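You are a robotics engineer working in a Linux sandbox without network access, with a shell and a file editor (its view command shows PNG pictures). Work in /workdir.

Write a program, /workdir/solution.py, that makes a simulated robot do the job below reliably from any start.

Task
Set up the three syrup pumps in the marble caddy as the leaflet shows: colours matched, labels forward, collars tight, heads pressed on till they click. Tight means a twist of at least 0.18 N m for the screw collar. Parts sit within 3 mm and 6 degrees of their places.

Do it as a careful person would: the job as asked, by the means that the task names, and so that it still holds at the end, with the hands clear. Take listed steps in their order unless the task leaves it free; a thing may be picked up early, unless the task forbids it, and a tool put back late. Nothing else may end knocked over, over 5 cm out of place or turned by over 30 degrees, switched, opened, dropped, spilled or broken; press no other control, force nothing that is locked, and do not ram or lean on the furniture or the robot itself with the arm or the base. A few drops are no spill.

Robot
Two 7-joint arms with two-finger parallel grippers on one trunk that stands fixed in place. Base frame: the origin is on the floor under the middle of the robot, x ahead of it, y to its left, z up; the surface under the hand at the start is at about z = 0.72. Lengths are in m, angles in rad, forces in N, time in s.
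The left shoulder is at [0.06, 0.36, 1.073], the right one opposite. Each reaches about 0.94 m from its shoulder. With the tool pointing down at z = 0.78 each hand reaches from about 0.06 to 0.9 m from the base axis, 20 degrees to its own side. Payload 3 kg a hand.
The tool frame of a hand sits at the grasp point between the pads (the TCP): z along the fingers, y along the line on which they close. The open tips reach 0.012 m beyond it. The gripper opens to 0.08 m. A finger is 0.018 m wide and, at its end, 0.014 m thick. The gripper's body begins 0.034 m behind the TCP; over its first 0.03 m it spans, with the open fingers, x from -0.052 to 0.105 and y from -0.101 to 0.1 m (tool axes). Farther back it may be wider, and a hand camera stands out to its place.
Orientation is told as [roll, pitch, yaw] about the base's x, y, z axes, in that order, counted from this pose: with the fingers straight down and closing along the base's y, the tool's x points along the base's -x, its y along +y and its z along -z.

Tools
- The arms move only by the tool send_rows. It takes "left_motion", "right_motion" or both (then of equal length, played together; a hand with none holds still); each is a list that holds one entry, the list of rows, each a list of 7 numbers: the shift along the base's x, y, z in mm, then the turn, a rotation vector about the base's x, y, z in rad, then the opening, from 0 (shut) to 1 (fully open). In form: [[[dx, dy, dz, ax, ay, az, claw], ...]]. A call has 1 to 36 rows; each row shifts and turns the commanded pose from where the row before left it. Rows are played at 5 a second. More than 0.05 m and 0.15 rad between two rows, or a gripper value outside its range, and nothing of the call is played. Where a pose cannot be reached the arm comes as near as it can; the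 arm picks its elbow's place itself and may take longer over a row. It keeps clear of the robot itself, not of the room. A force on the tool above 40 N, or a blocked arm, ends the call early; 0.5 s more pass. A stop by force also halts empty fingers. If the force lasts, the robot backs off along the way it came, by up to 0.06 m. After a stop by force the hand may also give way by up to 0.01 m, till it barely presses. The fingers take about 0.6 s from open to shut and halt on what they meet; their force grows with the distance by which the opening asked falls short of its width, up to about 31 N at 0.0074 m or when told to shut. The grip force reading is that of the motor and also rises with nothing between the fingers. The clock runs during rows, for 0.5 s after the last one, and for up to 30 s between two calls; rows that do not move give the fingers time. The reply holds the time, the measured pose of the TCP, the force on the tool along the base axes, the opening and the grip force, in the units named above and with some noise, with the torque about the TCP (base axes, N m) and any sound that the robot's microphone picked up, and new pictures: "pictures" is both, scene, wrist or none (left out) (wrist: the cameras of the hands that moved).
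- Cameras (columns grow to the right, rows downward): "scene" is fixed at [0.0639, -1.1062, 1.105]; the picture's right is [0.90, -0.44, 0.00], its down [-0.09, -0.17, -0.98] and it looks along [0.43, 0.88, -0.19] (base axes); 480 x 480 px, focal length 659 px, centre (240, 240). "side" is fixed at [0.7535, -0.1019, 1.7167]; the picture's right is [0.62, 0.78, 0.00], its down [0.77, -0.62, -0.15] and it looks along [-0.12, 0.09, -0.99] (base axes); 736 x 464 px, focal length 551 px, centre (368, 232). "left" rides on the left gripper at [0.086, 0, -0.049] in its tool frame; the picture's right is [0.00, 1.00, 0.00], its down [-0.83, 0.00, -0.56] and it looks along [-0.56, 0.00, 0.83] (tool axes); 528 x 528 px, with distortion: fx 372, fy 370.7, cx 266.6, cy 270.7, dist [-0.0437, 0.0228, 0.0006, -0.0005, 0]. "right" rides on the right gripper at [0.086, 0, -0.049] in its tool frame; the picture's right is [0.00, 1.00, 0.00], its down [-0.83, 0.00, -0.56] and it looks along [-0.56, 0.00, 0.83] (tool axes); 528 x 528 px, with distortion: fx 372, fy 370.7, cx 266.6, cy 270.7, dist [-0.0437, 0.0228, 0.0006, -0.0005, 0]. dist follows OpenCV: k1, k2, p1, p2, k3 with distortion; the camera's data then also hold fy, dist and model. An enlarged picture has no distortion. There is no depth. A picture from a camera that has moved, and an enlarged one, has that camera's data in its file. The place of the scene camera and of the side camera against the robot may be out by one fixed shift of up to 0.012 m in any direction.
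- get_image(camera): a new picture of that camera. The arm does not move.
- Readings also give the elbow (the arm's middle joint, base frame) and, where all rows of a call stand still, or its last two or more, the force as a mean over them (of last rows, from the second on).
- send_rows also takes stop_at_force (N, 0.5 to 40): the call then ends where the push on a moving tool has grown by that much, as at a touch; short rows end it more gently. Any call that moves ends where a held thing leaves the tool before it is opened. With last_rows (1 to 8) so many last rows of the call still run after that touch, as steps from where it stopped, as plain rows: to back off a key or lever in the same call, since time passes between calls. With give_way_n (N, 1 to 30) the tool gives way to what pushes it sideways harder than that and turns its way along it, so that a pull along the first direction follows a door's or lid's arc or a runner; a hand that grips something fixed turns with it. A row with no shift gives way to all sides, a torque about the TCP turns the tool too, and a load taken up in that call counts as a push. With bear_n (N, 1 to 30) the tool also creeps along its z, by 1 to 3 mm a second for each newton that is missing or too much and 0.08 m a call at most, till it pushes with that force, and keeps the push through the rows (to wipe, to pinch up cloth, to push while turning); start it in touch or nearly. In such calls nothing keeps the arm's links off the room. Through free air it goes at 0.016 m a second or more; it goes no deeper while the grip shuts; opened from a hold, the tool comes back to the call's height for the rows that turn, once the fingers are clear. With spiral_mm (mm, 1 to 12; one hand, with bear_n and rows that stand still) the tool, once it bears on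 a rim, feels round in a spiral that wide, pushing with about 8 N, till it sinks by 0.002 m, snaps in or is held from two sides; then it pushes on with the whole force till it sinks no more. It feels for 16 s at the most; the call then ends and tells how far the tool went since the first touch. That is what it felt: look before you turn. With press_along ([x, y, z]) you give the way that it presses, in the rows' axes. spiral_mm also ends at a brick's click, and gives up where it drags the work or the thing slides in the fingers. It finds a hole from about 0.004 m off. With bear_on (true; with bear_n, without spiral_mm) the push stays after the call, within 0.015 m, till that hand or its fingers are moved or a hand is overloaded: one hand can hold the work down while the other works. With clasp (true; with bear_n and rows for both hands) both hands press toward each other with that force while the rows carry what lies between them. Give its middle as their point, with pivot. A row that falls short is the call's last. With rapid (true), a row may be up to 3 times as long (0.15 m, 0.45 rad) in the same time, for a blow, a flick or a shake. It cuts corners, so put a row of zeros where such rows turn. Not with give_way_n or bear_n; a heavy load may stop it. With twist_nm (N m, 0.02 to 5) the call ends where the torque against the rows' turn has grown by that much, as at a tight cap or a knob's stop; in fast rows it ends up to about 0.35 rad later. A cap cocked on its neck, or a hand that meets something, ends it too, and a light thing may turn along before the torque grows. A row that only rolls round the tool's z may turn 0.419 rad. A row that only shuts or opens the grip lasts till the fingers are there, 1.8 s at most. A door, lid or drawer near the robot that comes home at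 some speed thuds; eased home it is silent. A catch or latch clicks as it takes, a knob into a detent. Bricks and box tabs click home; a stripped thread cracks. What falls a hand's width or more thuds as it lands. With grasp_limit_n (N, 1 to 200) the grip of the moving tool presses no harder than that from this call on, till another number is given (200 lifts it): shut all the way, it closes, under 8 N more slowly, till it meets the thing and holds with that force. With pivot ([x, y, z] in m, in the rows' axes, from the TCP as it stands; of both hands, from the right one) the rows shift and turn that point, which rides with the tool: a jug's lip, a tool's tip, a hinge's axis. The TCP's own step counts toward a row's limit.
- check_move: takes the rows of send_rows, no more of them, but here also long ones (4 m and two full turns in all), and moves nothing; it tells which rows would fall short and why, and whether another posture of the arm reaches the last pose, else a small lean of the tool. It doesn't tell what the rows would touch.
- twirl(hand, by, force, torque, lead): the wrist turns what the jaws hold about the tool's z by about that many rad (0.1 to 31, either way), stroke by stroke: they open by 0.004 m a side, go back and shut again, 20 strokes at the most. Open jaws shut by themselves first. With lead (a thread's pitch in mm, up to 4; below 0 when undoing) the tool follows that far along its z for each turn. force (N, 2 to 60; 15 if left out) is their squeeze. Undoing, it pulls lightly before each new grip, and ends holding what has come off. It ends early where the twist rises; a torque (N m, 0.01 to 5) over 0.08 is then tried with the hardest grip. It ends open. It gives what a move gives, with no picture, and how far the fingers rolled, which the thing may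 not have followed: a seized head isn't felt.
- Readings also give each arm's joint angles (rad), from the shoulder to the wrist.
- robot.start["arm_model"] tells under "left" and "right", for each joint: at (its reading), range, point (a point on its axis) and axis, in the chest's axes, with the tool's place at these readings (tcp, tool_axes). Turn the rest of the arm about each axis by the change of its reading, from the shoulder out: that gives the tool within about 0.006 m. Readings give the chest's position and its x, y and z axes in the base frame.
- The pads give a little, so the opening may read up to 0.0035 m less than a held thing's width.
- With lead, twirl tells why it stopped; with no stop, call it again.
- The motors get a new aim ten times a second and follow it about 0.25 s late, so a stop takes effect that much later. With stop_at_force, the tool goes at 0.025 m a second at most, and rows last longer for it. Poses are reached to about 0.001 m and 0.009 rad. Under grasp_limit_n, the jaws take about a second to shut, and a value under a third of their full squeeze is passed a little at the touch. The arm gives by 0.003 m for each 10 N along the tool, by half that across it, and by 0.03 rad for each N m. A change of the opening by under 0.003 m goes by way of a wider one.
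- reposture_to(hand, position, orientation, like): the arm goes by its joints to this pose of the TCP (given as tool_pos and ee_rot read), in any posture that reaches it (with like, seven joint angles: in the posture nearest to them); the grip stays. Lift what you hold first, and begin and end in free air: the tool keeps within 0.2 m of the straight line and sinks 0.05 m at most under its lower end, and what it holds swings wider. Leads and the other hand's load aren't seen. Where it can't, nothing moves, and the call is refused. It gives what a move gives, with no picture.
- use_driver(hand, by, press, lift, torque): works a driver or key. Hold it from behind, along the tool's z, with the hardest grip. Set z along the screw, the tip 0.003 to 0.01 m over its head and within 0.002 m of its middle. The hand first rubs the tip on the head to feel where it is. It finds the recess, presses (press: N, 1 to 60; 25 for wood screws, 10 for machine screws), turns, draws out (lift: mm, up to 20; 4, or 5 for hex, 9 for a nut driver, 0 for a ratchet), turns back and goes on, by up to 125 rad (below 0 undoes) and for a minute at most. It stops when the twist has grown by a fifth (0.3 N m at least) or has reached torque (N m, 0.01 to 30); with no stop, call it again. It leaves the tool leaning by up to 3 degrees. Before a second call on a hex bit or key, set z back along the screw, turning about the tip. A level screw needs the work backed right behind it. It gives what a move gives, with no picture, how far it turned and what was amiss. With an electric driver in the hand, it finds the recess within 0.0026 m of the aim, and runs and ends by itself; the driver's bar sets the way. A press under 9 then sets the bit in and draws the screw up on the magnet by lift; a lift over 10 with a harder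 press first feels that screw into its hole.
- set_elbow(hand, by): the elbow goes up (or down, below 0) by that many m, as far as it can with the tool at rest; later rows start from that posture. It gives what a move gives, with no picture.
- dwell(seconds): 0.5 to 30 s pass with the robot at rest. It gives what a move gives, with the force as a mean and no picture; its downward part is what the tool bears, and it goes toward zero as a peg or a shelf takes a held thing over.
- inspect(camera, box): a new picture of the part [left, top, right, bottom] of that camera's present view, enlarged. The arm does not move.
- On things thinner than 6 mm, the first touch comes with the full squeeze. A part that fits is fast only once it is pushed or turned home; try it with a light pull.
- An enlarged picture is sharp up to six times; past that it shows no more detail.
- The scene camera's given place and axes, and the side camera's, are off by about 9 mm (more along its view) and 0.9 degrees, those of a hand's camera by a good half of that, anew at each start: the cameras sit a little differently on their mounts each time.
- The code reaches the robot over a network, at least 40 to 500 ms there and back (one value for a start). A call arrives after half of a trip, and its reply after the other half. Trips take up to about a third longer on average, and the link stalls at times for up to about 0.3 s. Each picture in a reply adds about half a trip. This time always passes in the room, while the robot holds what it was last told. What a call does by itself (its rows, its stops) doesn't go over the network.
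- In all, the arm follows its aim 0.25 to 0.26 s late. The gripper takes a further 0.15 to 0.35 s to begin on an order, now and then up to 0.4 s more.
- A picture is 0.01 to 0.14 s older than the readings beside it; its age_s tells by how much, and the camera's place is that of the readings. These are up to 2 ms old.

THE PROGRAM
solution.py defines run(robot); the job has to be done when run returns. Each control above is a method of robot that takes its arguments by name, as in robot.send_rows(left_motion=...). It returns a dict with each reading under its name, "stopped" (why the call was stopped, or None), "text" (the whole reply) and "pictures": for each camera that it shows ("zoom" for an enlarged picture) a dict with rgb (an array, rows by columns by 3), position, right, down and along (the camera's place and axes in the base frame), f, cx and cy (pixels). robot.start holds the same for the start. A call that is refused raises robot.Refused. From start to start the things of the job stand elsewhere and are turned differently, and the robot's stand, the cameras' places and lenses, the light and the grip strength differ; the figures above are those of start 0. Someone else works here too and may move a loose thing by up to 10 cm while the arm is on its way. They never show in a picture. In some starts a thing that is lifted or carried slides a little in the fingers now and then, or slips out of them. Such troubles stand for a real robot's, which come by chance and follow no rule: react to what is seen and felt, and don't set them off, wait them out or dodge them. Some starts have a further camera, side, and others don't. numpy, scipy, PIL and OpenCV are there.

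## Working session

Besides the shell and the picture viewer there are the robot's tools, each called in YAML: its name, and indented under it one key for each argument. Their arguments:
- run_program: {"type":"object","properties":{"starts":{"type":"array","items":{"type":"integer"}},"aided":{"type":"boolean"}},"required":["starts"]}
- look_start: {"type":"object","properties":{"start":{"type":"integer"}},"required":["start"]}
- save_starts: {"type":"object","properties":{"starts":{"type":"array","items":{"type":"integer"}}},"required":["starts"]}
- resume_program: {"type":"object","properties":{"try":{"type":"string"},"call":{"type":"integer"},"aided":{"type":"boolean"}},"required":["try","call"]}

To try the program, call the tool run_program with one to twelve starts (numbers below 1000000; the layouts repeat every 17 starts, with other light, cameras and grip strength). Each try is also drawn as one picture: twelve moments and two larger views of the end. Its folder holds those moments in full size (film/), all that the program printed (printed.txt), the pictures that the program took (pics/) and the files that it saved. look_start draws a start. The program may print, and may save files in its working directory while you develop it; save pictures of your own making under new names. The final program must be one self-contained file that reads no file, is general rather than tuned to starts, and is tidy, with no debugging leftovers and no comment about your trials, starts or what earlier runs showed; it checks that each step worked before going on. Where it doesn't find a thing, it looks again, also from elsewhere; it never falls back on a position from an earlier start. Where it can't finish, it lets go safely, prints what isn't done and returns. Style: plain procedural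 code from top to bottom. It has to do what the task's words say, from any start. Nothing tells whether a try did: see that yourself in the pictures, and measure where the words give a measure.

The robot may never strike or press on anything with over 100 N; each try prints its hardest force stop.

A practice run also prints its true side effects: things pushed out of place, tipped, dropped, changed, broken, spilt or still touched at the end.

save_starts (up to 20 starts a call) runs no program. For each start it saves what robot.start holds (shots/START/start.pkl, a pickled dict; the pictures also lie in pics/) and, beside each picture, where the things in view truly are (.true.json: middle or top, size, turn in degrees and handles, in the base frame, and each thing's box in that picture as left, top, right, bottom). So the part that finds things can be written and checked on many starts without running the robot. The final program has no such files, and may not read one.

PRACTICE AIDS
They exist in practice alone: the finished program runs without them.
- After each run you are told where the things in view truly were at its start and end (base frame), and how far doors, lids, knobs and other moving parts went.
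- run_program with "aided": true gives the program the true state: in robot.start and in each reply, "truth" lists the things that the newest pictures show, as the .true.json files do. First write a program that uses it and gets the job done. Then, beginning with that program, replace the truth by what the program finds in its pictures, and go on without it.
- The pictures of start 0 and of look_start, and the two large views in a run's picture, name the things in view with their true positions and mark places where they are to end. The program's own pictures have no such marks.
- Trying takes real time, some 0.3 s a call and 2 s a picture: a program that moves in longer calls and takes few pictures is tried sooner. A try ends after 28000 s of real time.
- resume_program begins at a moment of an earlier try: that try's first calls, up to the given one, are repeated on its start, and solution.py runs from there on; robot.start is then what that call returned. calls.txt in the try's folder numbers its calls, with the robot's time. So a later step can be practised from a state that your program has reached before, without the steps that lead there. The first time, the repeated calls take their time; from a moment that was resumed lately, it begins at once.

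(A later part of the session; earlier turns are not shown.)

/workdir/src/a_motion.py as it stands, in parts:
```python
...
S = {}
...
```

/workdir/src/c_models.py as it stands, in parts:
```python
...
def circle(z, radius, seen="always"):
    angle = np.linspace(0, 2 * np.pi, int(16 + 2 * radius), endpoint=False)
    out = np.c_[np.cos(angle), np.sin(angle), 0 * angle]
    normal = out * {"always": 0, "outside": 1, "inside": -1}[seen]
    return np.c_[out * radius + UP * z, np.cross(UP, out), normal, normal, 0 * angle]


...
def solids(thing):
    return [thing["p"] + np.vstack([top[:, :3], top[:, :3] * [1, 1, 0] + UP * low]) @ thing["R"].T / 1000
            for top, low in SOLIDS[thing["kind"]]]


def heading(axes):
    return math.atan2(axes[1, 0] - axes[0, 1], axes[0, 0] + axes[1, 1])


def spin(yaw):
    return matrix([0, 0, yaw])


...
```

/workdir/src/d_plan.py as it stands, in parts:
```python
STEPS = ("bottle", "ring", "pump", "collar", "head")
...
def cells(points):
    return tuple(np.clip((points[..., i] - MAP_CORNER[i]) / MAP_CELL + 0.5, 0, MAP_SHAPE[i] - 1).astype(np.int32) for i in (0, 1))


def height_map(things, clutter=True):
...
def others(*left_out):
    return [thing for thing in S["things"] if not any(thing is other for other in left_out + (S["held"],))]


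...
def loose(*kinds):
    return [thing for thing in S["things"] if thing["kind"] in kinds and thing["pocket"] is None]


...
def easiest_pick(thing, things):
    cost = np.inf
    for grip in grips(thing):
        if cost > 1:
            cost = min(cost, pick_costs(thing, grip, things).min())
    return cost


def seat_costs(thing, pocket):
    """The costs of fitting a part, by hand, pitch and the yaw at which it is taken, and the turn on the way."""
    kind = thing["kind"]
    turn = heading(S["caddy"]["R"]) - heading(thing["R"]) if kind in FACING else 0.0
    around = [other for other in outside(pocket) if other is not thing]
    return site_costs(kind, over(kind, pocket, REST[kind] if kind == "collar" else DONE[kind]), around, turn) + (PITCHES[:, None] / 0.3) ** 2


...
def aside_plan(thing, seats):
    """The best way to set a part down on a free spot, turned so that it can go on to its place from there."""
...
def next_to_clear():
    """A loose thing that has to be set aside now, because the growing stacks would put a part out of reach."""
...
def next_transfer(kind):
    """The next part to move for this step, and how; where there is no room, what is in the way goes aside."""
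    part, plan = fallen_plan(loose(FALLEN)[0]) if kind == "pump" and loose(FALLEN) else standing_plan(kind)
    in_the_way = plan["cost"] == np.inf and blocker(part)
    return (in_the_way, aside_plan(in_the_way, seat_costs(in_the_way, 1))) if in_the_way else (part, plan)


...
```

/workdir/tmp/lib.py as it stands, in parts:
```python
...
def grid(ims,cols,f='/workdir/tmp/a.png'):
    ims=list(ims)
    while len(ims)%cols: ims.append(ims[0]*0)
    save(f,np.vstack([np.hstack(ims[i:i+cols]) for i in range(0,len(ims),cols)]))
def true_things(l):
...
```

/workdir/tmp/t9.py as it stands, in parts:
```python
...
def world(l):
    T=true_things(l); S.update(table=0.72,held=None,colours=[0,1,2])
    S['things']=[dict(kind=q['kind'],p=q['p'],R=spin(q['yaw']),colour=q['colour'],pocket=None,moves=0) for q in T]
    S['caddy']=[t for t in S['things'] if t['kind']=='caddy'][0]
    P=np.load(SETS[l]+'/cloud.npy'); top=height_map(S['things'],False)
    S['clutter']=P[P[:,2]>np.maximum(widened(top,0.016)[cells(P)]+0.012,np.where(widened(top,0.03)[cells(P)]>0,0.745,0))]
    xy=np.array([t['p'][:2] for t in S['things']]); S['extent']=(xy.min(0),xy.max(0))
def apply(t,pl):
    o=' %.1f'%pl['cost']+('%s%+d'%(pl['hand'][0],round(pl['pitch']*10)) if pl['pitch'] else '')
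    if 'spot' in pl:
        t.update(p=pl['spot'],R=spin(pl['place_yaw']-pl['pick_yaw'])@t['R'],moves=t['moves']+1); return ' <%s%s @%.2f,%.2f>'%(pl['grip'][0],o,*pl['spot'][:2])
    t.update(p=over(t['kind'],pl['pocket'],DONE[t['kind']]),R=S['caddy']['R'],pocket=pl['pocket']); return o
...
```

```bash
cd /workdir/tmp && export OMP_NUM_THREADS=1 OPENBLAS_NUM_THREADS=1; cat > t42.py <<'EOF'
from t9 import *
import collections
D=collections.defaultdict(list); P=collections.defaultdict(list); C=collections.defaultdict(list)
for l in range(17):
    world(l); T=S['things']; c=S['caddy']
    pumps=np.array([t['p'] for t in T if t['kind']=='pump'])
    print(l,'caddy',c['p'][:2],'%.0f'%np.degrees(heading(c['R'])),'rack',pumps.mean(0)[:2],'extent',S['extent'])
    cad=cv2.distanceTransform((height_map([c],False)==0).astype(np.uint8),cv2.DIST_L2,5)*2
    cl=cv2.distanceTransform((height_map([])<0.745).astype(np.uint8),cv2.DIST_L2,5)*2
    for a in T:
        if a['kind'] in('caddy','pump'): continue
        P[a['kind']].append(a['p'][:2]); C[a['kind']].append((cad[cells(a['p'])],cl[cells(a['p'])],np.linalg.norm((pumps-a['p'])[:,:2],axis=1).min()*1000))
        for b in T:
            if b is not a and b['kind'] not in('caddy','pump') and a['kind']<=b['kind']: D[a['kind'],b['kind']].append(np.linalg.norm(a['p']-b['p'])*1000)
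for k in D: print(k,np.sort(D[k])[:8].round())
for k in P:
    p=np.array(P[k]); print(k,'x',np.percentile(p[:,0],[0,10,50,90,100]),'y',np.percentile(p[:,1],[0,10,50,90,100]),'caddy/clutter/pump',np.sort(np.array(C[k]),0)[:5].T.round())
EOF
python t42.py
```

```text
0 caddy [ 0.66 -0.06] -90 rack [0.65 0.2 ] extent (array([ 0.45, -0.32]), array([0.78, 0.2 ]))
1 caddy [0.7  0.09] -93 rack [0.62 0.3 ] extent (array([ 0.44, -0.14]), array([0.85, 0.32]))
2 caddy [0.65 0.1 ] -90 rack [0.53 0.32] extent (array([ 0.43, -0.13]), array([0.79, 0.34]))
3 caddy [ 0.8  -0.01] 83 rack [0.67 0.25] extent (array([ 0.54, -0.34]), array([0.9 , 0.26]))
4 caddy [ 0.62 -0.03] -86 rack [0.64 0.25] extent (array([ 0.45, -0.32]), array([0.81, 0.26]))
5 caddy [ 0.67 -0.06] -92 rack [0.65 0.2 ] extent (array([ 0.45, -0.36]), array([0.78, 0.2 ]))
6 caddy [ 0.69 -0.07] -90 rack [0.81 0.21] extent (array([ 0.45, -0.34]), array([0.88, 0.21]))
7 caddy [ 0.68 -0.02] -90 rack [0.69 0.25] extent (array([ 0.47, -0.22]), array([0.83, 0.25]))
8 caddy [ 0.63 -0.03] -94 rack [0.56 0.2 ] extent (array([ 0.4 , -0.35]), array([0.76, 0.2 ]))
9 caddy [ 0.54 -0.03] 164 rack [0.62 0.19] extent (array([ 0.48, -0.35]), array([0.85, 0.19]))
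10 caddy [ 0.66 -0.06] -81 rack [0.69 0.2 ] extent (array([ 0.45, -0.33]), array([0.82, 0.2 ]))
11 caddy [ 0.68 -0.07] -88 rack [0.69 0.2 ] extent (array([ 0.44, -0.34]), array([0.83, 0.2 ]))
12 caddy [0.66 0.02] -95 rack [0.59 0.23] extent (array([ 0.44, -0.21]), array([0.8 , 0.24]))
13 caddy [0.7  0.05] 99 rack [0.65 0.23] extent (array([ 0.39, -0.32]), array([0.87, 0.25]))
14 caddy [ 0.66 -0.06] -90 rack [0.67 0.17] extent (array([ 0.39, -0.34]), array([0.77, 0.17]))
15 caddy [ 0.62 -0.01] -92 rack [0.62 0.25] extent (array([ 0.37, -0.29]), array([0.84, 0.25]))
16 caddy [ 0.64 -0.08] -87 rack [0.71 0.2 ] extent (array([ 0.38, -0.35]), array([0.77, 0.2 ]))
('ring', 'ring') [80. 80. 83. 83. 90. 90. 91. 91.]
('head', 'ring') [58. 73. 74. 77. 78. 78. 85. 86.]
('head', 'head') [ 58.  58.  87.  87. 103. 103. 104. 104.]
('collar', 'ring') [64. 65. 67. 71. 72. 74. 75. 84.]
('collar', 'head') [64. 66. 73. 75. 79. 82. 82. 83.]
('collar', 'collar') [68. 68. 74. 74. 84. 84. 97. 97.]
('bottle', 'ring') [71. 71. 76. 77. 81. 82. 87. 89.]
('bottle', 'head') [68. 70. 77. 84. 84. 88. 90. 91.]
('bottle', 'collar') [ 78.  85.  89.  91.  94.  98. 107. 107.]
('bottle', 'bottle') [67. 67. 85. 85. 89. 89. 92. 92.]
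ring x [0.38 0.45 0.58 0.81 0.85] y [-0.33 -0.26 -0.03  0.13  0.34] caddy/clutter/pump [[ 43.  52.  52.  52.  52.]
 [ 33.  54.  55.  57.  58.]
 [ 84.  92.  99. 100. 106.]]
head x [0.37 0.44 0.67 0.82 0.87] y [-0.36 -0.34 -0.22 -0.09  0.05] caddy/clutter/pump [[ 34.  47.  58.  60.  64.]
 [ 13.  29.  35.  41.  46.]
 [177. 265. 297. 313. 324.]]
collar x [0.42 0.47 0.64 0.79 0.9 ] y [-0.35 -0.32 -0.18  0.06  0.19] caddy/clutter/pump [[ 36.  39.  42.  44.  44.]
 [ 34.  48.  55.  56.  63.]
 [109. 177. 184. 208. 209.]]
bottle x [0.39 0.44 0.73 0.81 0.84] y [-0.17 -0.06  0.07  0.18  0.31] caddy/clutter/pump [[48. 52. 54. 54. 55.]
 [41. 41. 43. 44. 45.]
 [70. 77. 77. 78. 80.]]
```

```bash
cd /workdir/tmp && export OMP_NUM_THREADS=1 OPENBLAS_NUM_THREADS=1; cat > t43.py <<'EOF'
from t9 import *
import collections
POOL=collections.defaultdict(list)
for l in range(17):
    T=true_things(l); c=[t for t in T if t['kind']=='caddy'][0]
    for t in T: POOL[t['kind']].append(t['p'][:2]-[0,c['p'][1]])
def scatter(seed):
    rng=np.random.default_rng(seed); world(seed%17); T=S['things']; c=S['caddy']; S.update(hand='left')
    pumps=np.array([t['p'] for t in T if t['kind']=='pump'])
    cad=cv2.distanceTransform((height_map([c],False)==0).astype(np.uint8),cv2.DIST_L2,5)*2
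    cl=cv2.distanceTransform((height_map([])<0.745).astype(np.uint8),cv2.DIST_L2,5)*2
    done=[]
    for t in sorted(T,key=lambda t:t['kind']!='bottle'):
        k=t['kind']
        if k in('caddy','pump'): continue
        while True:
            p=np.r_[POOL[k][rng.integers(len(POOL[k]))]+[0,c['p'][1]]+rng.normal(0,0.03,2),0.72]
            if not(0.37<p[0]<max(0.86,S['extent'][1][0]) and -0.36<p[1]<0.34): continue
            if cad[cells(p)]<(48 if k=='bottle' else 38) or cl[cells(p)]<(41 if k=='bottle' else 33): continue
            if np.linalg.norm((pumps-p)[:,:2],axis=1).min()<0.075: continue
            if any(np.linalg.norm(u['p']-p)<(0.07 if 'bottle' in(k,u['kind']) else 0.062) for u in done): continue
            break
        t.update(p=p,R=spin(rng.uniform(-np.pi,np.pi))); done.append(t)
    xy=np.array([t['p'][:2] for t in T]); S['extent']=(xy.min(0),xy.max(0))
def sim():
    out=''; worst=0
    def do(t,pl):
        nonlocal out,worst
        worst=max(worst,pl['cost'])
        if pl['cost']==np.inf: out+=' NO ROOM %s %s'%(t['kind'],t['p'][:2]); return False
        out+=apply(t,pl); return True
    for _ in range(15):
        t=next_to_clear()
        if not t: break
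        if not do(t,aside_plan(t,seat_costs(t,1))): return worst,out
    for kind in STEPS:
        out+=' |'+kind[0].upper()
        for _ in range(20):
            if not loose(kind): break
            if not do(*next_transfer(kind)): return worst,out
    return worst,out
if __name__=='__main__':
    for seed in range(*map(int,sys.argv[1:4])):
        scatter(seed); t0=time.time()
        try: w,out=sim()
        except Exception as e: w,out=np.inf,'EXC %r'%e
        print(seed,'L%d'%(seed%17),'%ds'%(time.time()-t0),'W%.1f'%w,out,flush=True)
EOF
(python t43.py 0 102 2 > o1.txt 2>&1 &) ; (python t43.py 1 102 2 > o2.txt 2>&1 &) ; sleep 560; cat o1.txt o2.txt | cut -c1-330
```

```text
0 L0 25s W1.9  |B 0.1 -0.4 1.9r-2 |R -0.4 0.6 0.1 |P 0.9l-1 0.1 0.1 |C 0.0 0.0 0.0 |H 0.1 1.1 1.6
2 L2 35s W3.3  <r 3.3l+4 @0.40,-0.03> <h 2.7r-1 @0.42,-0.15> <c 2.7l-1 @0.40,0.06> |B -0.4 -0.4 -0.3 |R -0.4 -0.4 -0.4 |P -0.2l+1 0.1 0.1 |C -0.4 -0.1l+1 1.7 |H 0.0l-1 -0.3 0.1
4 L4 41s W12.2  <b 2.0 @0.49,-0.03> <c 3.2r-1 @0.41,-0.26> <b 2.6l-1 @0.52,0.14> <c 12.2l+6 @0.46,0.22> |B -0.2 -0.4 -0.2 |R 0.0 0.0 0.3l-1 |P 0.1 0.1 1.2 |C 0.0 -0.4 0.1 |H 0.1 -0.3 1.6r-1
6 L6 41s W2.9  <h 2.4r+2 @0.41,-0.25> <b 2.9l+2 @0.41,0.17> <b 1.8 @0.41,-0.11> <r 1.9 @0.58,0.15> |B -0.3 -0.1l-1 0.0 |R 0.4r-1 0.0 0.0 |P 0.1 0.5l-2 2.9l-3 |C -0.4 -0.1l-1 1.2r-2 |H 0.0 0.1 0.2
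8 L8 34s W7.8  |B -0.1 -0.2 0.6l-2 |R -0.3 0.5 0.5 |P 0.2 0.1 0.1 |C 0.0 0.0 0.6 |H 0.1 1.6 <h 7.8r+6 @0.46,-0.21> 0.1
10 L10 30s W3.7  <c 3.7l-2 @0.40,0.17> |B -0.4 0.1 1.3r-2 |R 0.0 0.1 1.0l-2 |P 1.3l-2 0.1 0.1 |C -0.4 -0.4 0.2r-1 |H -0.2 0.1 1.5r-2
12 L12 27s W4.3  |B -0.3 -0.3 1.1l-2 |R 0.7r-1 1.1 2.0l+2 |P 0.1 0.1 0.1 |C 0.1 0.5 4.3r-1 |H 0.4l-1 0.1 1.1r+1
14 L14 28s W1.7  |B 0.0 -0.4 0.1 |R -0.4 0.2r-1 0.1 |P 0.9l-1 0.1 0.1 |C 0.0 0.0 0.1 |H 0.0 0.1 1.7
16 L16 42s W3.7  <b 0.9r-1 @0.38,-0.09> <b 2.0l-1 @0.38,0.17> <c 3.7r+5 @0.38,-0.28> |B 0.0 -0.3 -0.4 |R 0.0 0.0 0.1 |P 0.1 0.1 1.1l-2 |C 0.0 0.1 2.5r-2 |H 0.1 0.1 1.9r+1
18 L1 44s Winf  <r 1.9r+1 @0.49,0.06> <b 1.3l-2 @0.41,0.18> <c 5.5l+5 @0.55,-0.11> |B -0.4 -0.1l-1 0.9l-2 |R -0.4 0.1 3.3r-2 |P 0.1 0.1 0.1 |C -0.1 -0.4 0.1 |H 0.2 3.7r-3 NO ROOM head [ 0.7  -0.22]
20 L3 28s W5.4  |B 2.5r-3 1.4l-2 0.8r-1 |R 2.9r-3 1.6l-2 0.8r-1 |P 3.1l-3 1.8l-2 4.7r-3 |C <c 1.9 @0.57,-0.11> 2.7r-3 1.4l-2 1.9r-2 |H 2.1l-3 0.8r-1 <h 5.4r-4 @0.54,-0.14> 2.5r-3
22 L5 31s W3.7  |B 0.0 -0.1 0.1l-1 |R 0.0 0.0 1.8r-1 |P 0.2 0.1 1.2l-2 |C 0.0 -0.4 0.5 |H 0.6 1.3r+1 3.7r-3
24 L7 48s Winf  <b 2.3l-3 @0.38,-0.11> <c 1.9r-1 @0.48,-0.25> |B 0.1 -0.3 -0.3 |R -0.4 -0.4 1.4l+1 |P 0.7l-1 0.1 0.1 |C 0.0 0.2r-1 0.0 |H 0.1 0.1 NO ROOM head [ 0.59 -0.3 ]
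26 L9 46s W6.7  <b 2.0l-3 @0.41,-0.16> <r 6.7r+5 @0.55,-0.27> |B 0.1 -0.4 -0.1l+1 |R 0.0 0.0 0.5 |P 0.1 0.1 0.1 |C 0.0 0.0 0.2r+1 |H 0.4r-1 1.3r-1 1.4
28 L11 45s W7.3  <b 2.1r-3 @0.41,0.17> <r 7.3r+6 @0.41,-0.15> <c 1.7r-1 @0.54,-0.06> |B 0.0 -0.3 -0.2l-1 |R -0.4 0.0 0.0 |P 0.3l-1 0.1 2.1l-2 |C -0.4 0.0 -0.1l-1 |H 0.1 0.5 0.1
1 L1 25s W3.9  |B -0.4 -0.3 0.8l-2 |R -0.4 1.0r-2 1.9l+1 |P 0.1 0.1 0.1 |C 0.0 -0.4 1.7l-2 |H -0.1 2.6r-1 3.9r-2
3 L3 21s W5.8  |B 2.5r-3 1.4l-2 <b 1.2 @0.44,0.12> 0.8r-1 |R 2.9r-3 1.6l-2 1.6r-2 |P 3.1l-3 1.8l-2 4.7r-3 |C 2.5r-3 1.4l-2 0.7r-1 |H 2.2l-3 1.1r+1 <h 5.8r-3 @0.62,-0.06> 2.5r-3
5 L5 37s W7.5  <b 0.9 @0.40,-0.12> <c 7.5l+6 @0.50,-0.01> |B 0.1 -0.3 -0.1 |R 0.0 0.0 2.4r-2 |P 0.2 0.1 1.2l-2 |C -0.3 -0.4 1.8r-2 |H 0.1 3.7l-3 <h 3.6r+4 @0.48,-0.19> 0.0
7 L7 26s W2.5  |B 0.0 -0.4 2.2l+2 |R -0.4 0.2 2.2r-1 |P 0.7l-1 0.1 0.1 |C -0.4 1.1l+1 2.4r-2 |H 0.1 <h 2.0r+1 @0.44,-0.04> -0.3 2.5r-1
9 L9 26s W2.5  |B -0.2l-1 0.1l-1 2.5r-3 |R 0.0 0.0 -0.4 |P 0.1 0.1 0.1 |C 0.0 0.0 0.0 |H 0.0 0.1 0.7r-1
11 L11 40s W7.0  <r 2.9r-1 @0.41,-0.11> <b 1.6r-1 @0.50,-0.18> <r 7.0r+5 @0.41,0.17> <c 3.8l+2 @0.50,0.17> |B -0.3 0.1 0.0 |R 0.0 -0.4 -0.2l-1 |P 0.3l-1 0.1 2.1l-2 |C 0.0 -0.4 -0.1l-1 |H 0.0 0.0 2.2
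13 L13 46s Winf  <b 0.1 @0.39,0.02> <b 0.0 @0.39,0.02> <b 1.8 @0.51,0.07> <b 0.8 @0.39,-0.22> <b 1.6 @0.55,-0.04> <b 1.6 @0.55,-0.04> <c 2.4l-1 @0.39,-0.10> |B -0.2 -0.0l-1 0.4r-1 |R -0.3 2.0l-2 NO ROOM ring [0.6  0.14]
15 L15 24s Winf  |B -0.4 -0.3 -0.3 |R -0.4 0.0 3.3l-2 |P 0.1 0.1 0.1 |C 0.2 0.8l-1 NO ROOM collar [ 0.73 -0.32]
17 L0 31s W1.8  <h 1.8r-1 @0.41,-0.14> |B -0.3 0.6r-1 1.5l-2 |R -0.4 0.1 0.5 |P 0.9l-1 0.1 0.1 |C 0.0 0.0 0.2r-1 |H 0.1 -0.3 0.4
19 L2 10s Winf  |B -0.3 -0.3 -0.3 |R 0.1l-1 0.8 NO ROOM ring [0.81 0.05]
21 L4 38s Winf  <r 3.1l-1 @0.42,-0.14> |B -0.4 -0.4 0.2l+1 |R -0.1l-1 -0.4 2.4r+2 |P 0.1 0.1 1.2 |C 0.0 0.7r-1 2.6r-1 |H 0.0 0.6 NO ROOM head [ 0.61 -0.33]
23 L6 26s W2.9  |B 0.0 -0.1l-1 1.6r-2 |R 0.0 -0.4 0.5 |P 0.1 0.5l-2 2.9l-3 |C -0.4 0.0 -0.1l-1 |H -0.3 0.3r+1 1.3r-1
25 L8 42s W6.6  <b 2.2l-2 @0.42,-0.06> <s 6.6r-1 @0.41,-0.22> |B -0.4 -0.3 -0.1l-1 |R 0.0 2.4r-2 1.8r-2 |P 0.2 0.1 0.1 |C 0.0 0.0 0.1 |H 0.1 0.1 0.1
27 L10 29s Winf  <r 2.0 @0.41,-0.27> |B 0.0 0.6l-2 <b 2.5r-4 @0.41,0.17> -0.4 |R 0.0 0.2 0.4 |P 1.3l-2 0.1 0.1 |C 0.0 0.1 NO ROOM collar [0.86 0.12]
29 L12 40s Winf  |B -0.4 -0.4 -0.3 |R 0.0 0.8r-1 0.4l-1 |P 0.1 0.1 0.1 |C 0.0 -0.3 0.5 |H -0.2 NO ROOM head [ 0.7  -0.32]
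31 L14 34s Winf  <h 0.4r-1 @0.38,-0.24> |B 0.0 -0.3 -0.0 |R 0.0 0.4r-1 0.1 |P 0.9l-1 0.1 0.1 |C 0.0 0.0 NO ROOM collar [0.8 0.1]
33 L16 32s W1.5  |B -0.3 0.0 -0.1l-1 |R -0.4 0.5 1.5l-1 |P 0.1 0.1 1.1l-2 |C 0.1 0.3r+1 0.6 |H 0.1 -0.1 0.3r-1
```

```bash
cd /workdir/tmp && export OMP_NUM_THREADS=1 OPENBLAS_NUM_THREADS=1; cat > t44.py <<'EOF'
from t43 import *
import re
ims=[]
for ln in open('o1.txt').readlines()+open('o2.txt').readlines():
    m=re.search(r'NO ROOM (\w+) \[\s*(\S+)\s+(\S+)\s*\]',ln)
    if not m: continue
    seed=int(ln.split()[0]); scatter(seed); p=np.array([float(m[2]),float(m[3]),0.72])
    t=min(loose(m[1]),key=lambda t:np.linalg.norm(t['p']-p))
    top=height_map(S['things']); r,c=cells(t['p'])
    im=cv2.applyColorMap(np.clip((top-0.72)/0.25*255,0,255).astype(np.uint8),cv2.COLORMAP_TURBO)[...,::-1].copy(); im[top==0]=255
    cv2.circle(im,(int(c),int(r)),14,(255,0,0),1)
    im=cv2.resize(im[r-100:r+100,c-100:c+100][::-1,::-1],(400,400),interpolation=cv2.INTER_NEAREST).copy()
    cv2.putText(im,'%d L%d %s'%(seed,seed%17,m[1]),(5,20),0,0.6,(0,0,0),2); ims.append(im)
    d=[cv2.distanceTransform((height_map([])<0.72+h).astype(np.uint8),cv2.DIST_L2,5)[r,c]*2 for h in (0.025,0.07,0.12)]
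    print(seed,m[1],t['p'][:2],np.round(d),'alone %.1f'%easiest_pick(t,[]),'fixed %.1f'%easiest_pick(t,loose('caddy','pump')),'now %.1f'%easiest_pick(t,others()))
grid(ims[:16],4)
EOF
python t44.py
```

```text
18 head [ 0.7  -0.22] [40. 40. 46.] alone inf fixed inf now inf
24 head [ 0.59 -0.3 ] [62. 62. 68.] alone inf fixed inf now inf
13 ring [0.6  0.14] [67. 67. 86.] alone 0.2 fixed 5.8 now inf
15 collar [ 0.73 -0.32] [48. 48. 50.] alone inf fixed inf now inf
19 ring [0.81 0.05] [50. 70. 84.] alone inf fixed inf now inf
21 head [ 0.61 -0.33] [37. 37. 38.] alone inf fixed inf now inf
27 collar [0.86 0.12] [42. 70. 90.] alone inf fixed inf now inf
29 head [ 0.7  -0.32] [46. 46. 46.] alone inf fixed inf now inf
31 collar [0.8 0.1] [ 54.  62. 104.] alone inf fixed inf now inf
```

View /workdir/tmp/a.png

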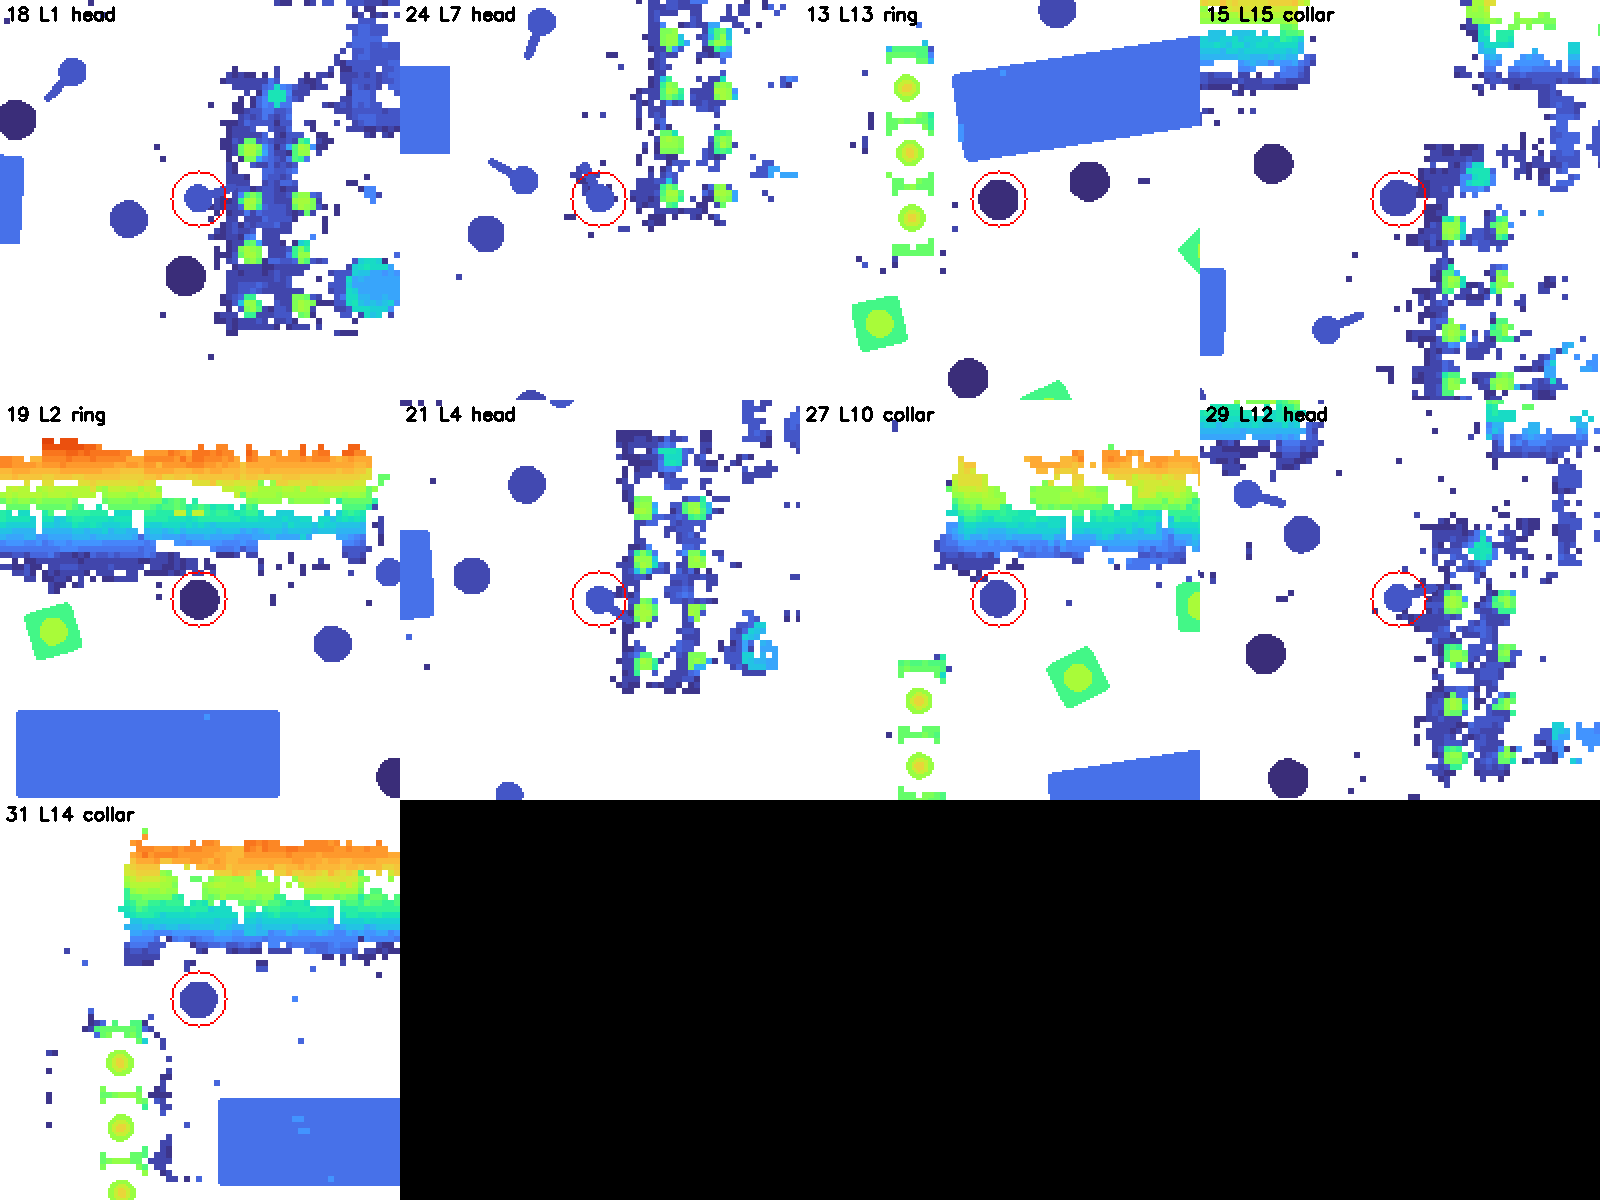

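```bash
cd /workdir/tmp && export OMP_NUM_THREADS=1 OPENBLAS_NUM_THREADS=1; cat > t45.py <<'EOF'
from t9 import *
rows=[]; ims=[]
for l in range(17):
    world(l); top=height_map([])
    D=[cv2.distanceTransform((top<0.72+h).astype(np.uint8),cv2.DIST_L2,5)*2 for h in (0.03,0.07,0.12)]
    for t in loose('ring','collar','head','bottle'):
        d=[x[cells(t['p'])] for x in D]
        if d[1]<95: rows.append((d[1],l,t['kind'],t['p'][:2],np.round(d),easiest_pick(t,[]),easiest_pick(t,loose('caddy','pump'))))
    top=height_map(S['things'])
    im=cv2.applyColorMap(np.clip((top-0.72)/0.25*255,0,255).astype(np.uint8),cv2.COLORMAP_TURBO)[...,::-1].copy(); im[top==0]=255
    im=im[150:550,200:680][::-1,::-1].copy(); cv2.putText(im,'L%d'%l,(5,390),0,0.6,(0,0,0),2); im[:,-1]=0; im[-1]=0; ims.append(im)
for r in sorted(rows,key=lambda r:r[0]): print('L%d %s %s %s alone %.1f fixed %.1f'%r[1:])
grid(ims,4)
EOF
python t45.py
```

```text
L13 head [ 0.87 -0.25] [29. 35. 54.] alone 7.5 fixed 7.5
L16 bottle [0.49 0.11] [ 41.  41. 203.] alone 0.0 fixed 0.0
L0 bottle [0.67 0.14] [46. 46. 65.] alone 0.0 fixed 0.4
L13 head [ 0.67 -0.32] [46. 46. 48.] alone 4.4 fixed 4.4
L4 head [ 0.68 -0.32] [48. 48. 49.] alone 7.0 fixed 7.0
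L5 head [ 0.68 -0.36] [54. 54. 60.] alone 6.2 fixed 6.2
L7 bottle [0.74 0.18] [ 54.  54. 216.] alone 0.0 fixed 0.4
L11 ring [0.66 0.12] [54. 54. 72.] alone 0.9 fixed 4.4
L10 bottle [0.62 0.12] [ 55.  55. 324.] alone 0.0 fixed 0.1
L5 bottle [0.73 0.12] [ 48.  55. 135.] alone 0.0 fixed 0.2
L4 head [ 0.81 -0.23] [35. 55. 76.] alone 2.1 fixed 2.1
L3 ring [ 0.62 -0.31] [57. 57. 63.] alone 0.7 fixed 0.7
L3 bottle [0.78 0.18] [ 41.  58. 109.] alone 0.1 fixed 0.1
L2 ring [0.69 0.34] [ 58.  58. 222.] alone 0.7 fixed 0.7
L9 head [ 0.69 -0.35] [58. 58. 66.] alone 3.0 fixed 3.0
L13 bottle [0.81 0.25] [ 45.  59. 108.] alone 0.1 fixed 0.1
L4 head [ 0.78 -0.09] [41. 62. 96.] alone 1.7 fixed 2.0
L16 head [ 0.54 -0.35] [62. 62. 84.] alone 1.0 fixed 1.0
L6 bottle [0.82 0.12] [46. 62. 77.] alone 0.5 fixed 2.5
L8 collar [ 0.71 -0.35] [56. 62. 68.] alone 1.0 fixed 1.0
L11 bottle [0.75 0.12] [62. 64. 88.] alone 0.0 fixed 0.5
L15 ring [0.47 0.18] [ 65.  65. 435.] alone 0.1 fixed 0.1
L10 collar [0.82 0.12] [ 65.  65. 132.] alone 3.5 fixed 3.8
L4 ring [0.7  0.16] [65. 66. 78.] alone 1.1 fixed 1.2
L8 collar [ 0.6  -0.34] [63. 68. 74.] alone 0.5 fixed 0.5
L8 bottle [0.41 0.12] [ 69.  69. 491.] alone 0.0 fixed 0.0
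L12 bottle [0.49 0.15] [ 66.  70. 106.] alone 0.0 fixed 0.0
L1 ring [0.85 0.11] [33. 72. 99.] alone 2.7 fixed 2.7
L14 head [ 0.59 -0.34] [68. 72. 78.] alone 0.4 fixed 0.4
L3 bottle [0.6  0.16] [ 73.  73. 138.] alone 0.0 fixed 0.1
L1 bottle [0.45 0.31] [ 74.  74. 508.] alone 0.0 fixed 0.0
L5 bottle [0.47 0.17] [ 75.  75. 151.] alone 0.0 fixed 0.0
L0 bottle [0.5  0.11] [ 48.  75. 138.] alone 0.0 fixed 0.0
L11 head [ 0.58 -0.34] [75. 76. 81.] alone 1.3 fixed 1.3
L12 bottle [0.8 0.2] [ 48.  78. 108.] alone 0.1 fixed 0.1
L16 ring [0.38 0.09] [ 78.  78. 324.] alone 0.0 fixed 0.0
L9 bottle [0.73 0.09] [ 46.  79. 127.] alone 0.0 fixed 0.0
L6 bottle [0.84 0.03] [ 43.  80. 105.] alone 1.4 fixed 1.4
L15 head [ 0.84 -0.29] [66. 80. 96.] alone 1.3 fixed 1.3
L4 bottle [ 0.77 -0.02] [ 56.  80. 116.] alone 0.3 fixed 0.3
L13 ring [0.59 0.13] [ 80.  80. 100.] alone 0.1 fixed 1.7
L10 head [ 0.6  -0.33] [82. 82. 93.] alone 0.1 fixed 0.1
L9 ring [ 0.83 -0.2 ] [ 76.  82. 112.] alone 0.5 fixed 0.5
L14 head [ 0.7  -0.33] [84. 84. 90.] alone 0.5 fixed 0.5
L5 bottle [ 0.78 -0.15] [ 61.  85. 117.] alone 0.1 fixed 0.1
L2 ring [0.79 0.25] [ 68.  86. 118.] alone 0.1 fixed 0.1
L1 ring [0.83 0.02] [ 72.  90. 113.] alone 2.4 fixed 3.1
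L9 bottle [0.84 0.15] [ 51.  90. 114.] alone 0.6 fixed 0.6
L1 head [ 0.84 -0.14] [ 67.  91. 116.] alone 1.1 fixed 1.1
L9 collar [ 0.85 -0.35] [ 86.  92. 115.] alone 1.9 fixed 1.9
L13 collar [ 0.59 -0.27] [92. 92. 93.] alone 0.6 fixed 0.6
L0 collar [ 0.7  -0.32] [ 94.  94. 100.] alone 0.2 fixed 0.2
L9 ring [0.83 0.  ] [ 60.  94. 125.] alone 3.2 fixed 3.2
L0 head [ 0.59 -0.32] [ 95.  95. 101.] alone 0.1 fixed 0.1
```

View /workdir/tmp/a.png

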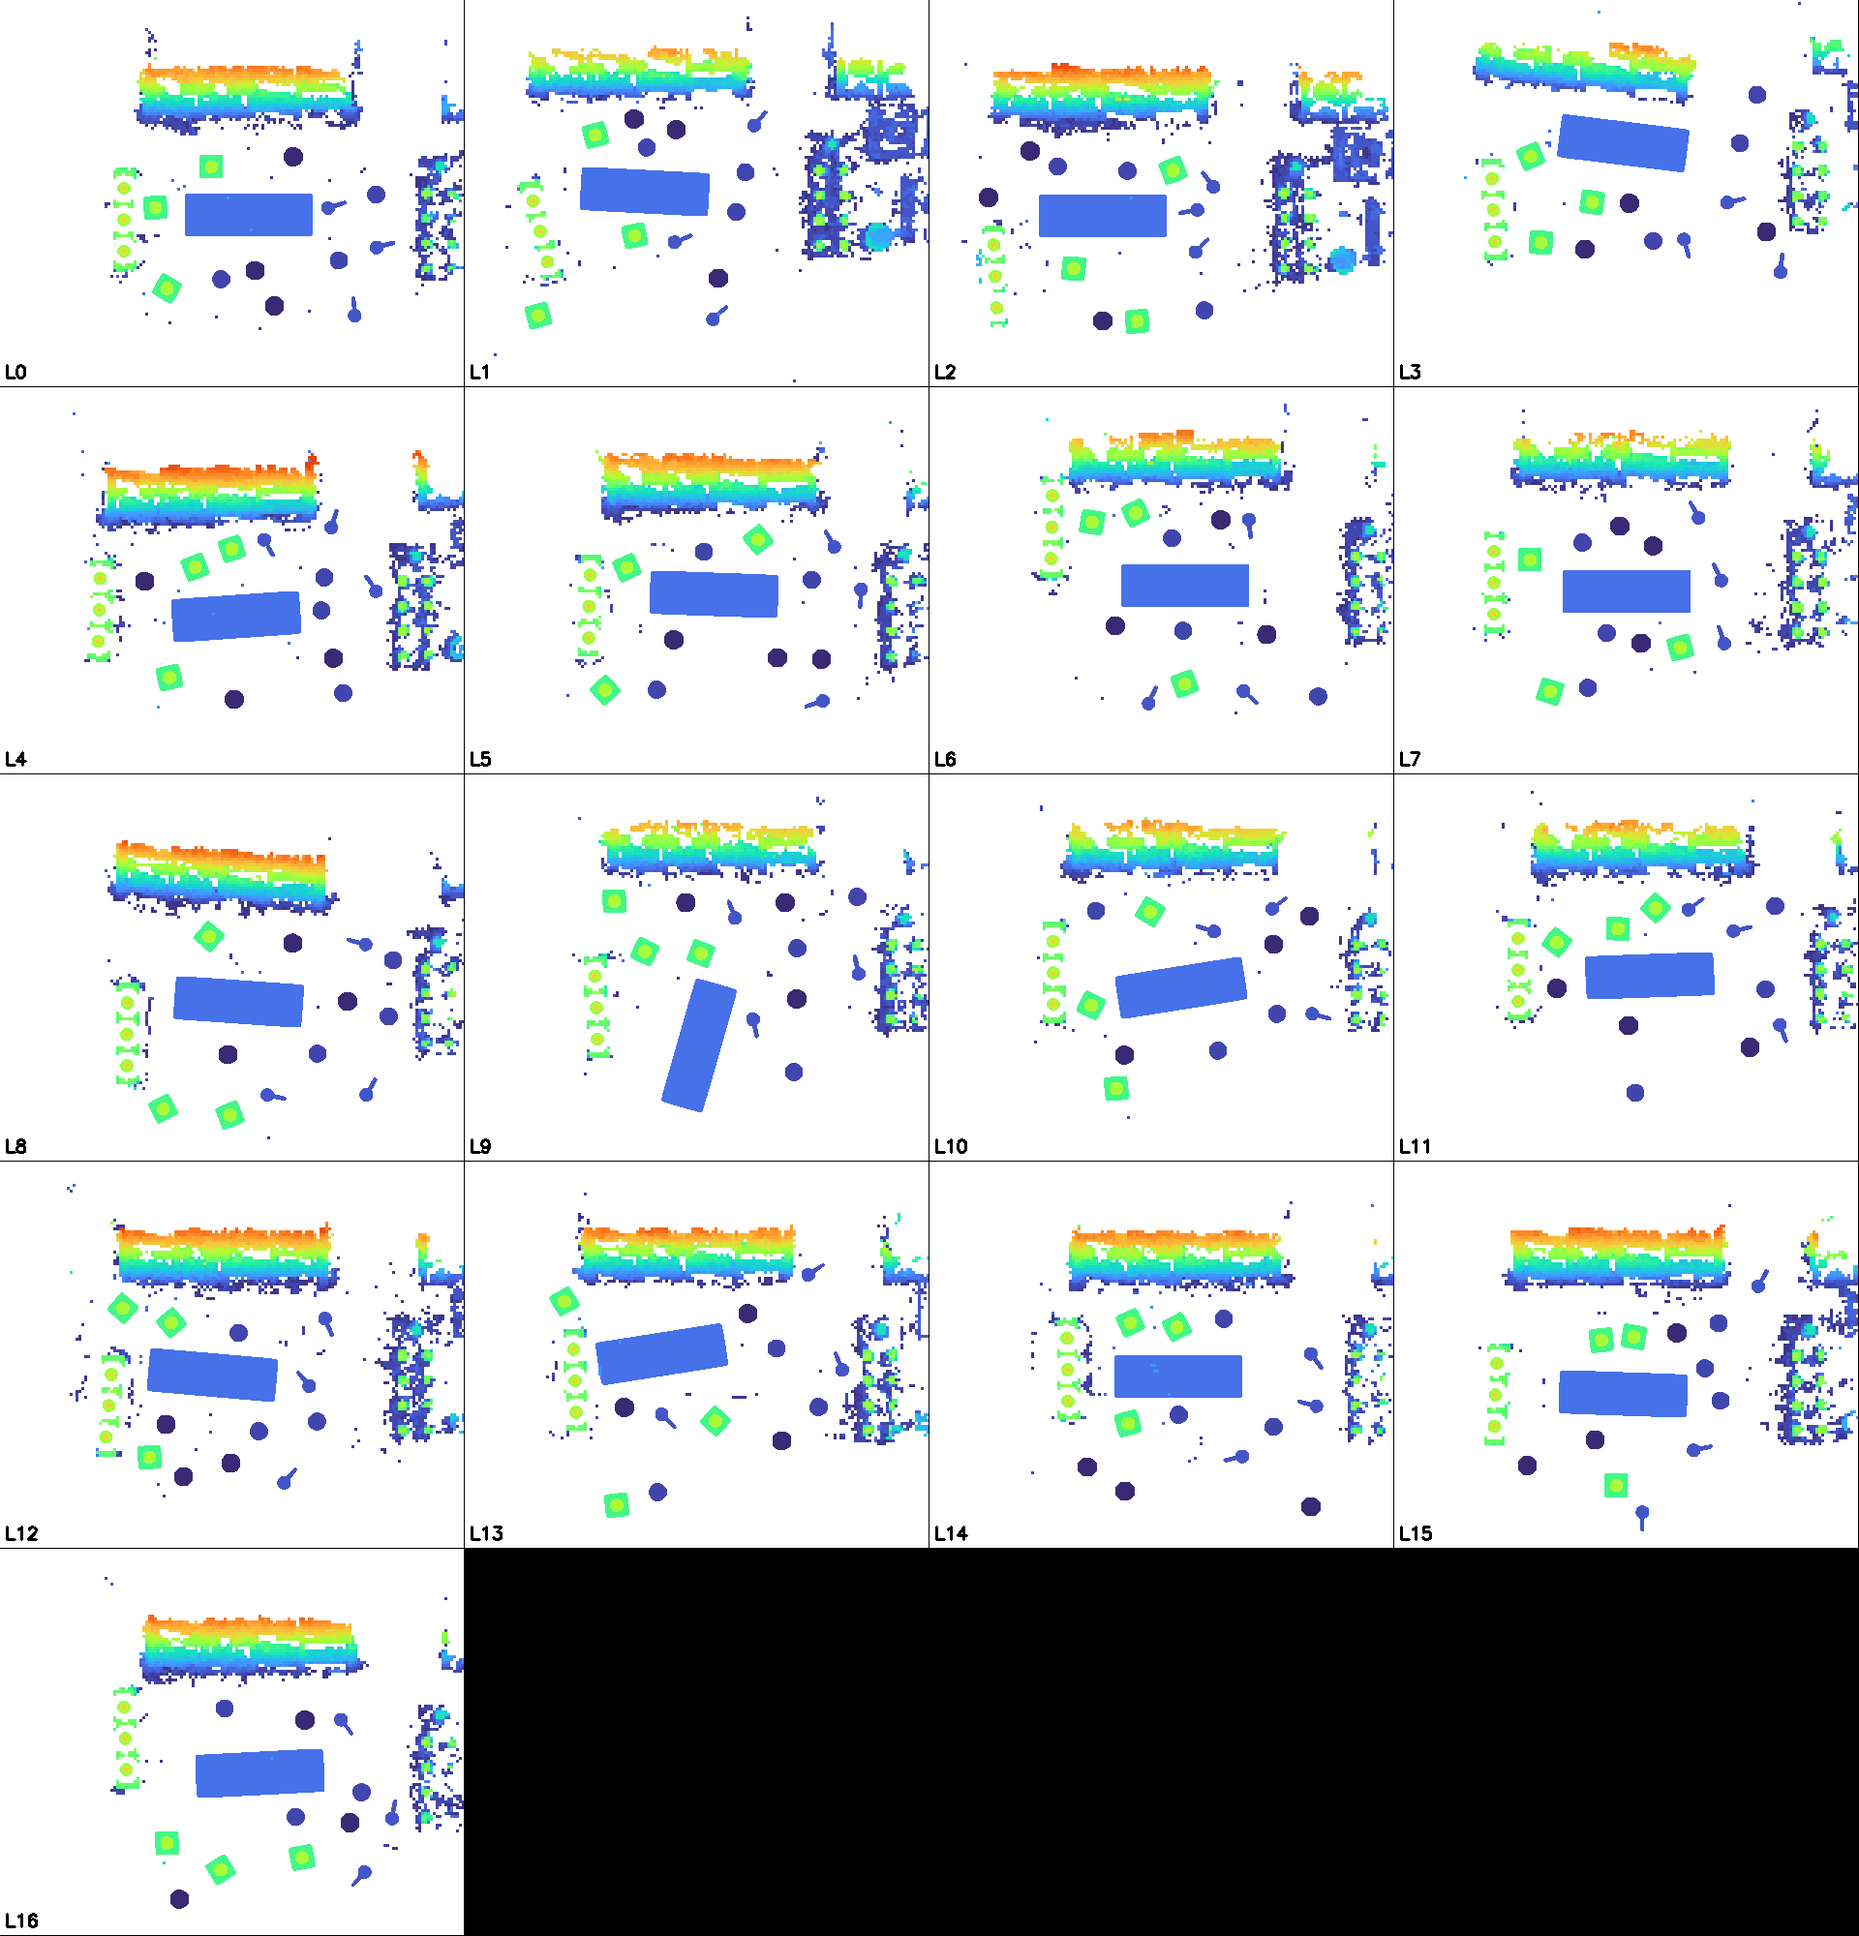

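```bash
cd /workdir/tmp && pkill -f t43.py; export OMP_NUM_THREADS=1 OPENBLAS_NUM_THREADS=1; cat > t46.py <<'EOF'
from t9 import *
from scipy import ndimage
def footprint():
    m=(height_map([])>0).astype(np.uint8)
    m=cv2.morphologyEx(m,cv2.MORPH_OPEN,np.ones((5,5),np.uint8)); m=cv2.morphologyEx(m,cv2.MORPH_CLOSE,np.ones((15,15),np.uint8))
    lab,n=ndimage.label(m); big=np.bincount(lab.ravel())>150; big[0]=False
    return big[lab]
def gap(t,dist): return min(dist[cells(s)].min() for s in solids(t))
def dist_of(mask): return cv2.distanceTransform((~mask).astype(np.uint8),cv2.DIST_L2,5)*2
if __name__=='__main__':
    G={}
    for l in range(17):
        world(l); fp=dist_of(footprint())
        for t in loose('ring','collar','head','bottle'):
            G.setdefault(t['kind'],[]).append((gap(t,fp),gap(t,dist_of(height_map(others(t),False)>0))))
    for k in G: print(k,np.sort(np.array(G[k]),0)[:12].T.round())
EOF
python t46.py
```

```text
ring [[26. 28. 30. 36. 42. 43. 43. 44. 48. 53. 54. 56.]
 [24. 26. 26. 26. 27. 28. 28. 28. 30. 32. 33. 33.]]
head [[20. 22. 28. 28. 28. 30. 30. 32. 34. 36. 38. 39.]
 [20. 24. 26. 26. 29. 30. 31. 32. 32. 33. 33. 34.]]
collar [[29. 33. 38. 40. 42. 48. 48. 56. 57. 59. 63. 66.]
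 [18. 22. 26. 26. 26. 26. 27. 30. 30. 32. 32. 32.]]
bottle [[22. 24. 26. 26. 28. 29. 29. 30. 32. 32. 33. 34.]
 [16. 16. 20. 20. 22. 24. 24. 26. 26. 26. 27. 27.]]
```

```bash
cd /workdir/tmp && export OMP_NUM_THREADS=1 OPENBLAS_NUM_THREADS=1; python - <<'EOF'
s=open('t43.py').read()
a=s.index("    pumps=np.array"); b=s.index("    xy=np.array")
s=s[:a]+'''    fp=dist_of(footprint()); done=loose('caddy','pump')
    for t in sorted(T,key=lambda t:t['kind']!='bottle'):
        k=t['kind']
        if k in('caddy','pump'): continue
        dd=dist_of(height_map(done,False)>0)
        while True:
            p=np.r_[POOL[k][rng.integers(len(POOL[k]))]+[0,c['p'][1]]+rng.normal(0,0.03,2),0.72]
            if not(0.37<p[0]<max(0.87,S['extent'][1][0]) and -0.37<p[1]<0.34): continue
            t.update(p=p,R=spin(rng.uniform(-np.pi,np.pi)))
            if gap(t,fp)>=22 and gap(t,dd)>=19: break
        done.append(t)
'''+s[b:]
s=s.replace("from t9 import *","from t46 import *")
open('t43.py','w').write(s)
EOF
(python t43.py 0 102 2 > o1.txt 2>&1 &) ; (python t43.py 1 102 2 > o2.txt 2>&1 &) ; sleep 570; cat o1.txt o2.txt | wc -l; grep -h "Winf" o1.txt o2.txt | cut -c1-330
```

```text
32
2 L2 14s Winf  <r 6.5l+4 @0.41,-0.07> |B -0.3 -0.4 0.2 |R -0.4 -0.3 NO ROOM ring [0.63 0.29]
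3 L3 32s Winf  |B 2.5r-3 1.3l-2 <b 0.9 @0.39,0.02> 0.8r+1 |R 2.9r-3 <r 2.1 @0.46,-0.10> 1.6l-2 0.8r-1 |P 3.1l-3 1.8l-2 4.7r-3 |C 1.5l-2 3.1r-3 0.7r-1 |H <h 1.9 @0.54,-0.13> 1.3l-2 0.8r-1 NO ROOM head [ 0.78 -0.32]
9 L9 33s Winf  <b 1.2 @0.41,0.15> <r 1.0 @0.41,-0.26> |B -0.3 0.3r+1 1.0l-2 |R 0.0 0.0 0.7r-1 |P 0.1 0.1 0.1 |C 0.0 0.5 NO ROOM collar [ 0.87 -0.32]
13 L13 14s Winf  |B -0.3 -0.1l-1 -0.3 |R 0.4l-1 0.5l-1 NO ROOM ring [0.71 0.28]
19 L2 32s Winf  <c 1.7l-1 @0.38,-0.01> |B -0.4 -0.3 1.0l+2 |R -0.0l-1 0.2r-1 0.1 |P -0.2l+1 0.1 0.1 |C -0.4 -0.0l-1 NO ROOM collar [ 0.81 -0.07]
```

```bash
cd /workdir/tmp; sleep 575; cat o1.txt o2.txt | wc -l
```

```text
67
```

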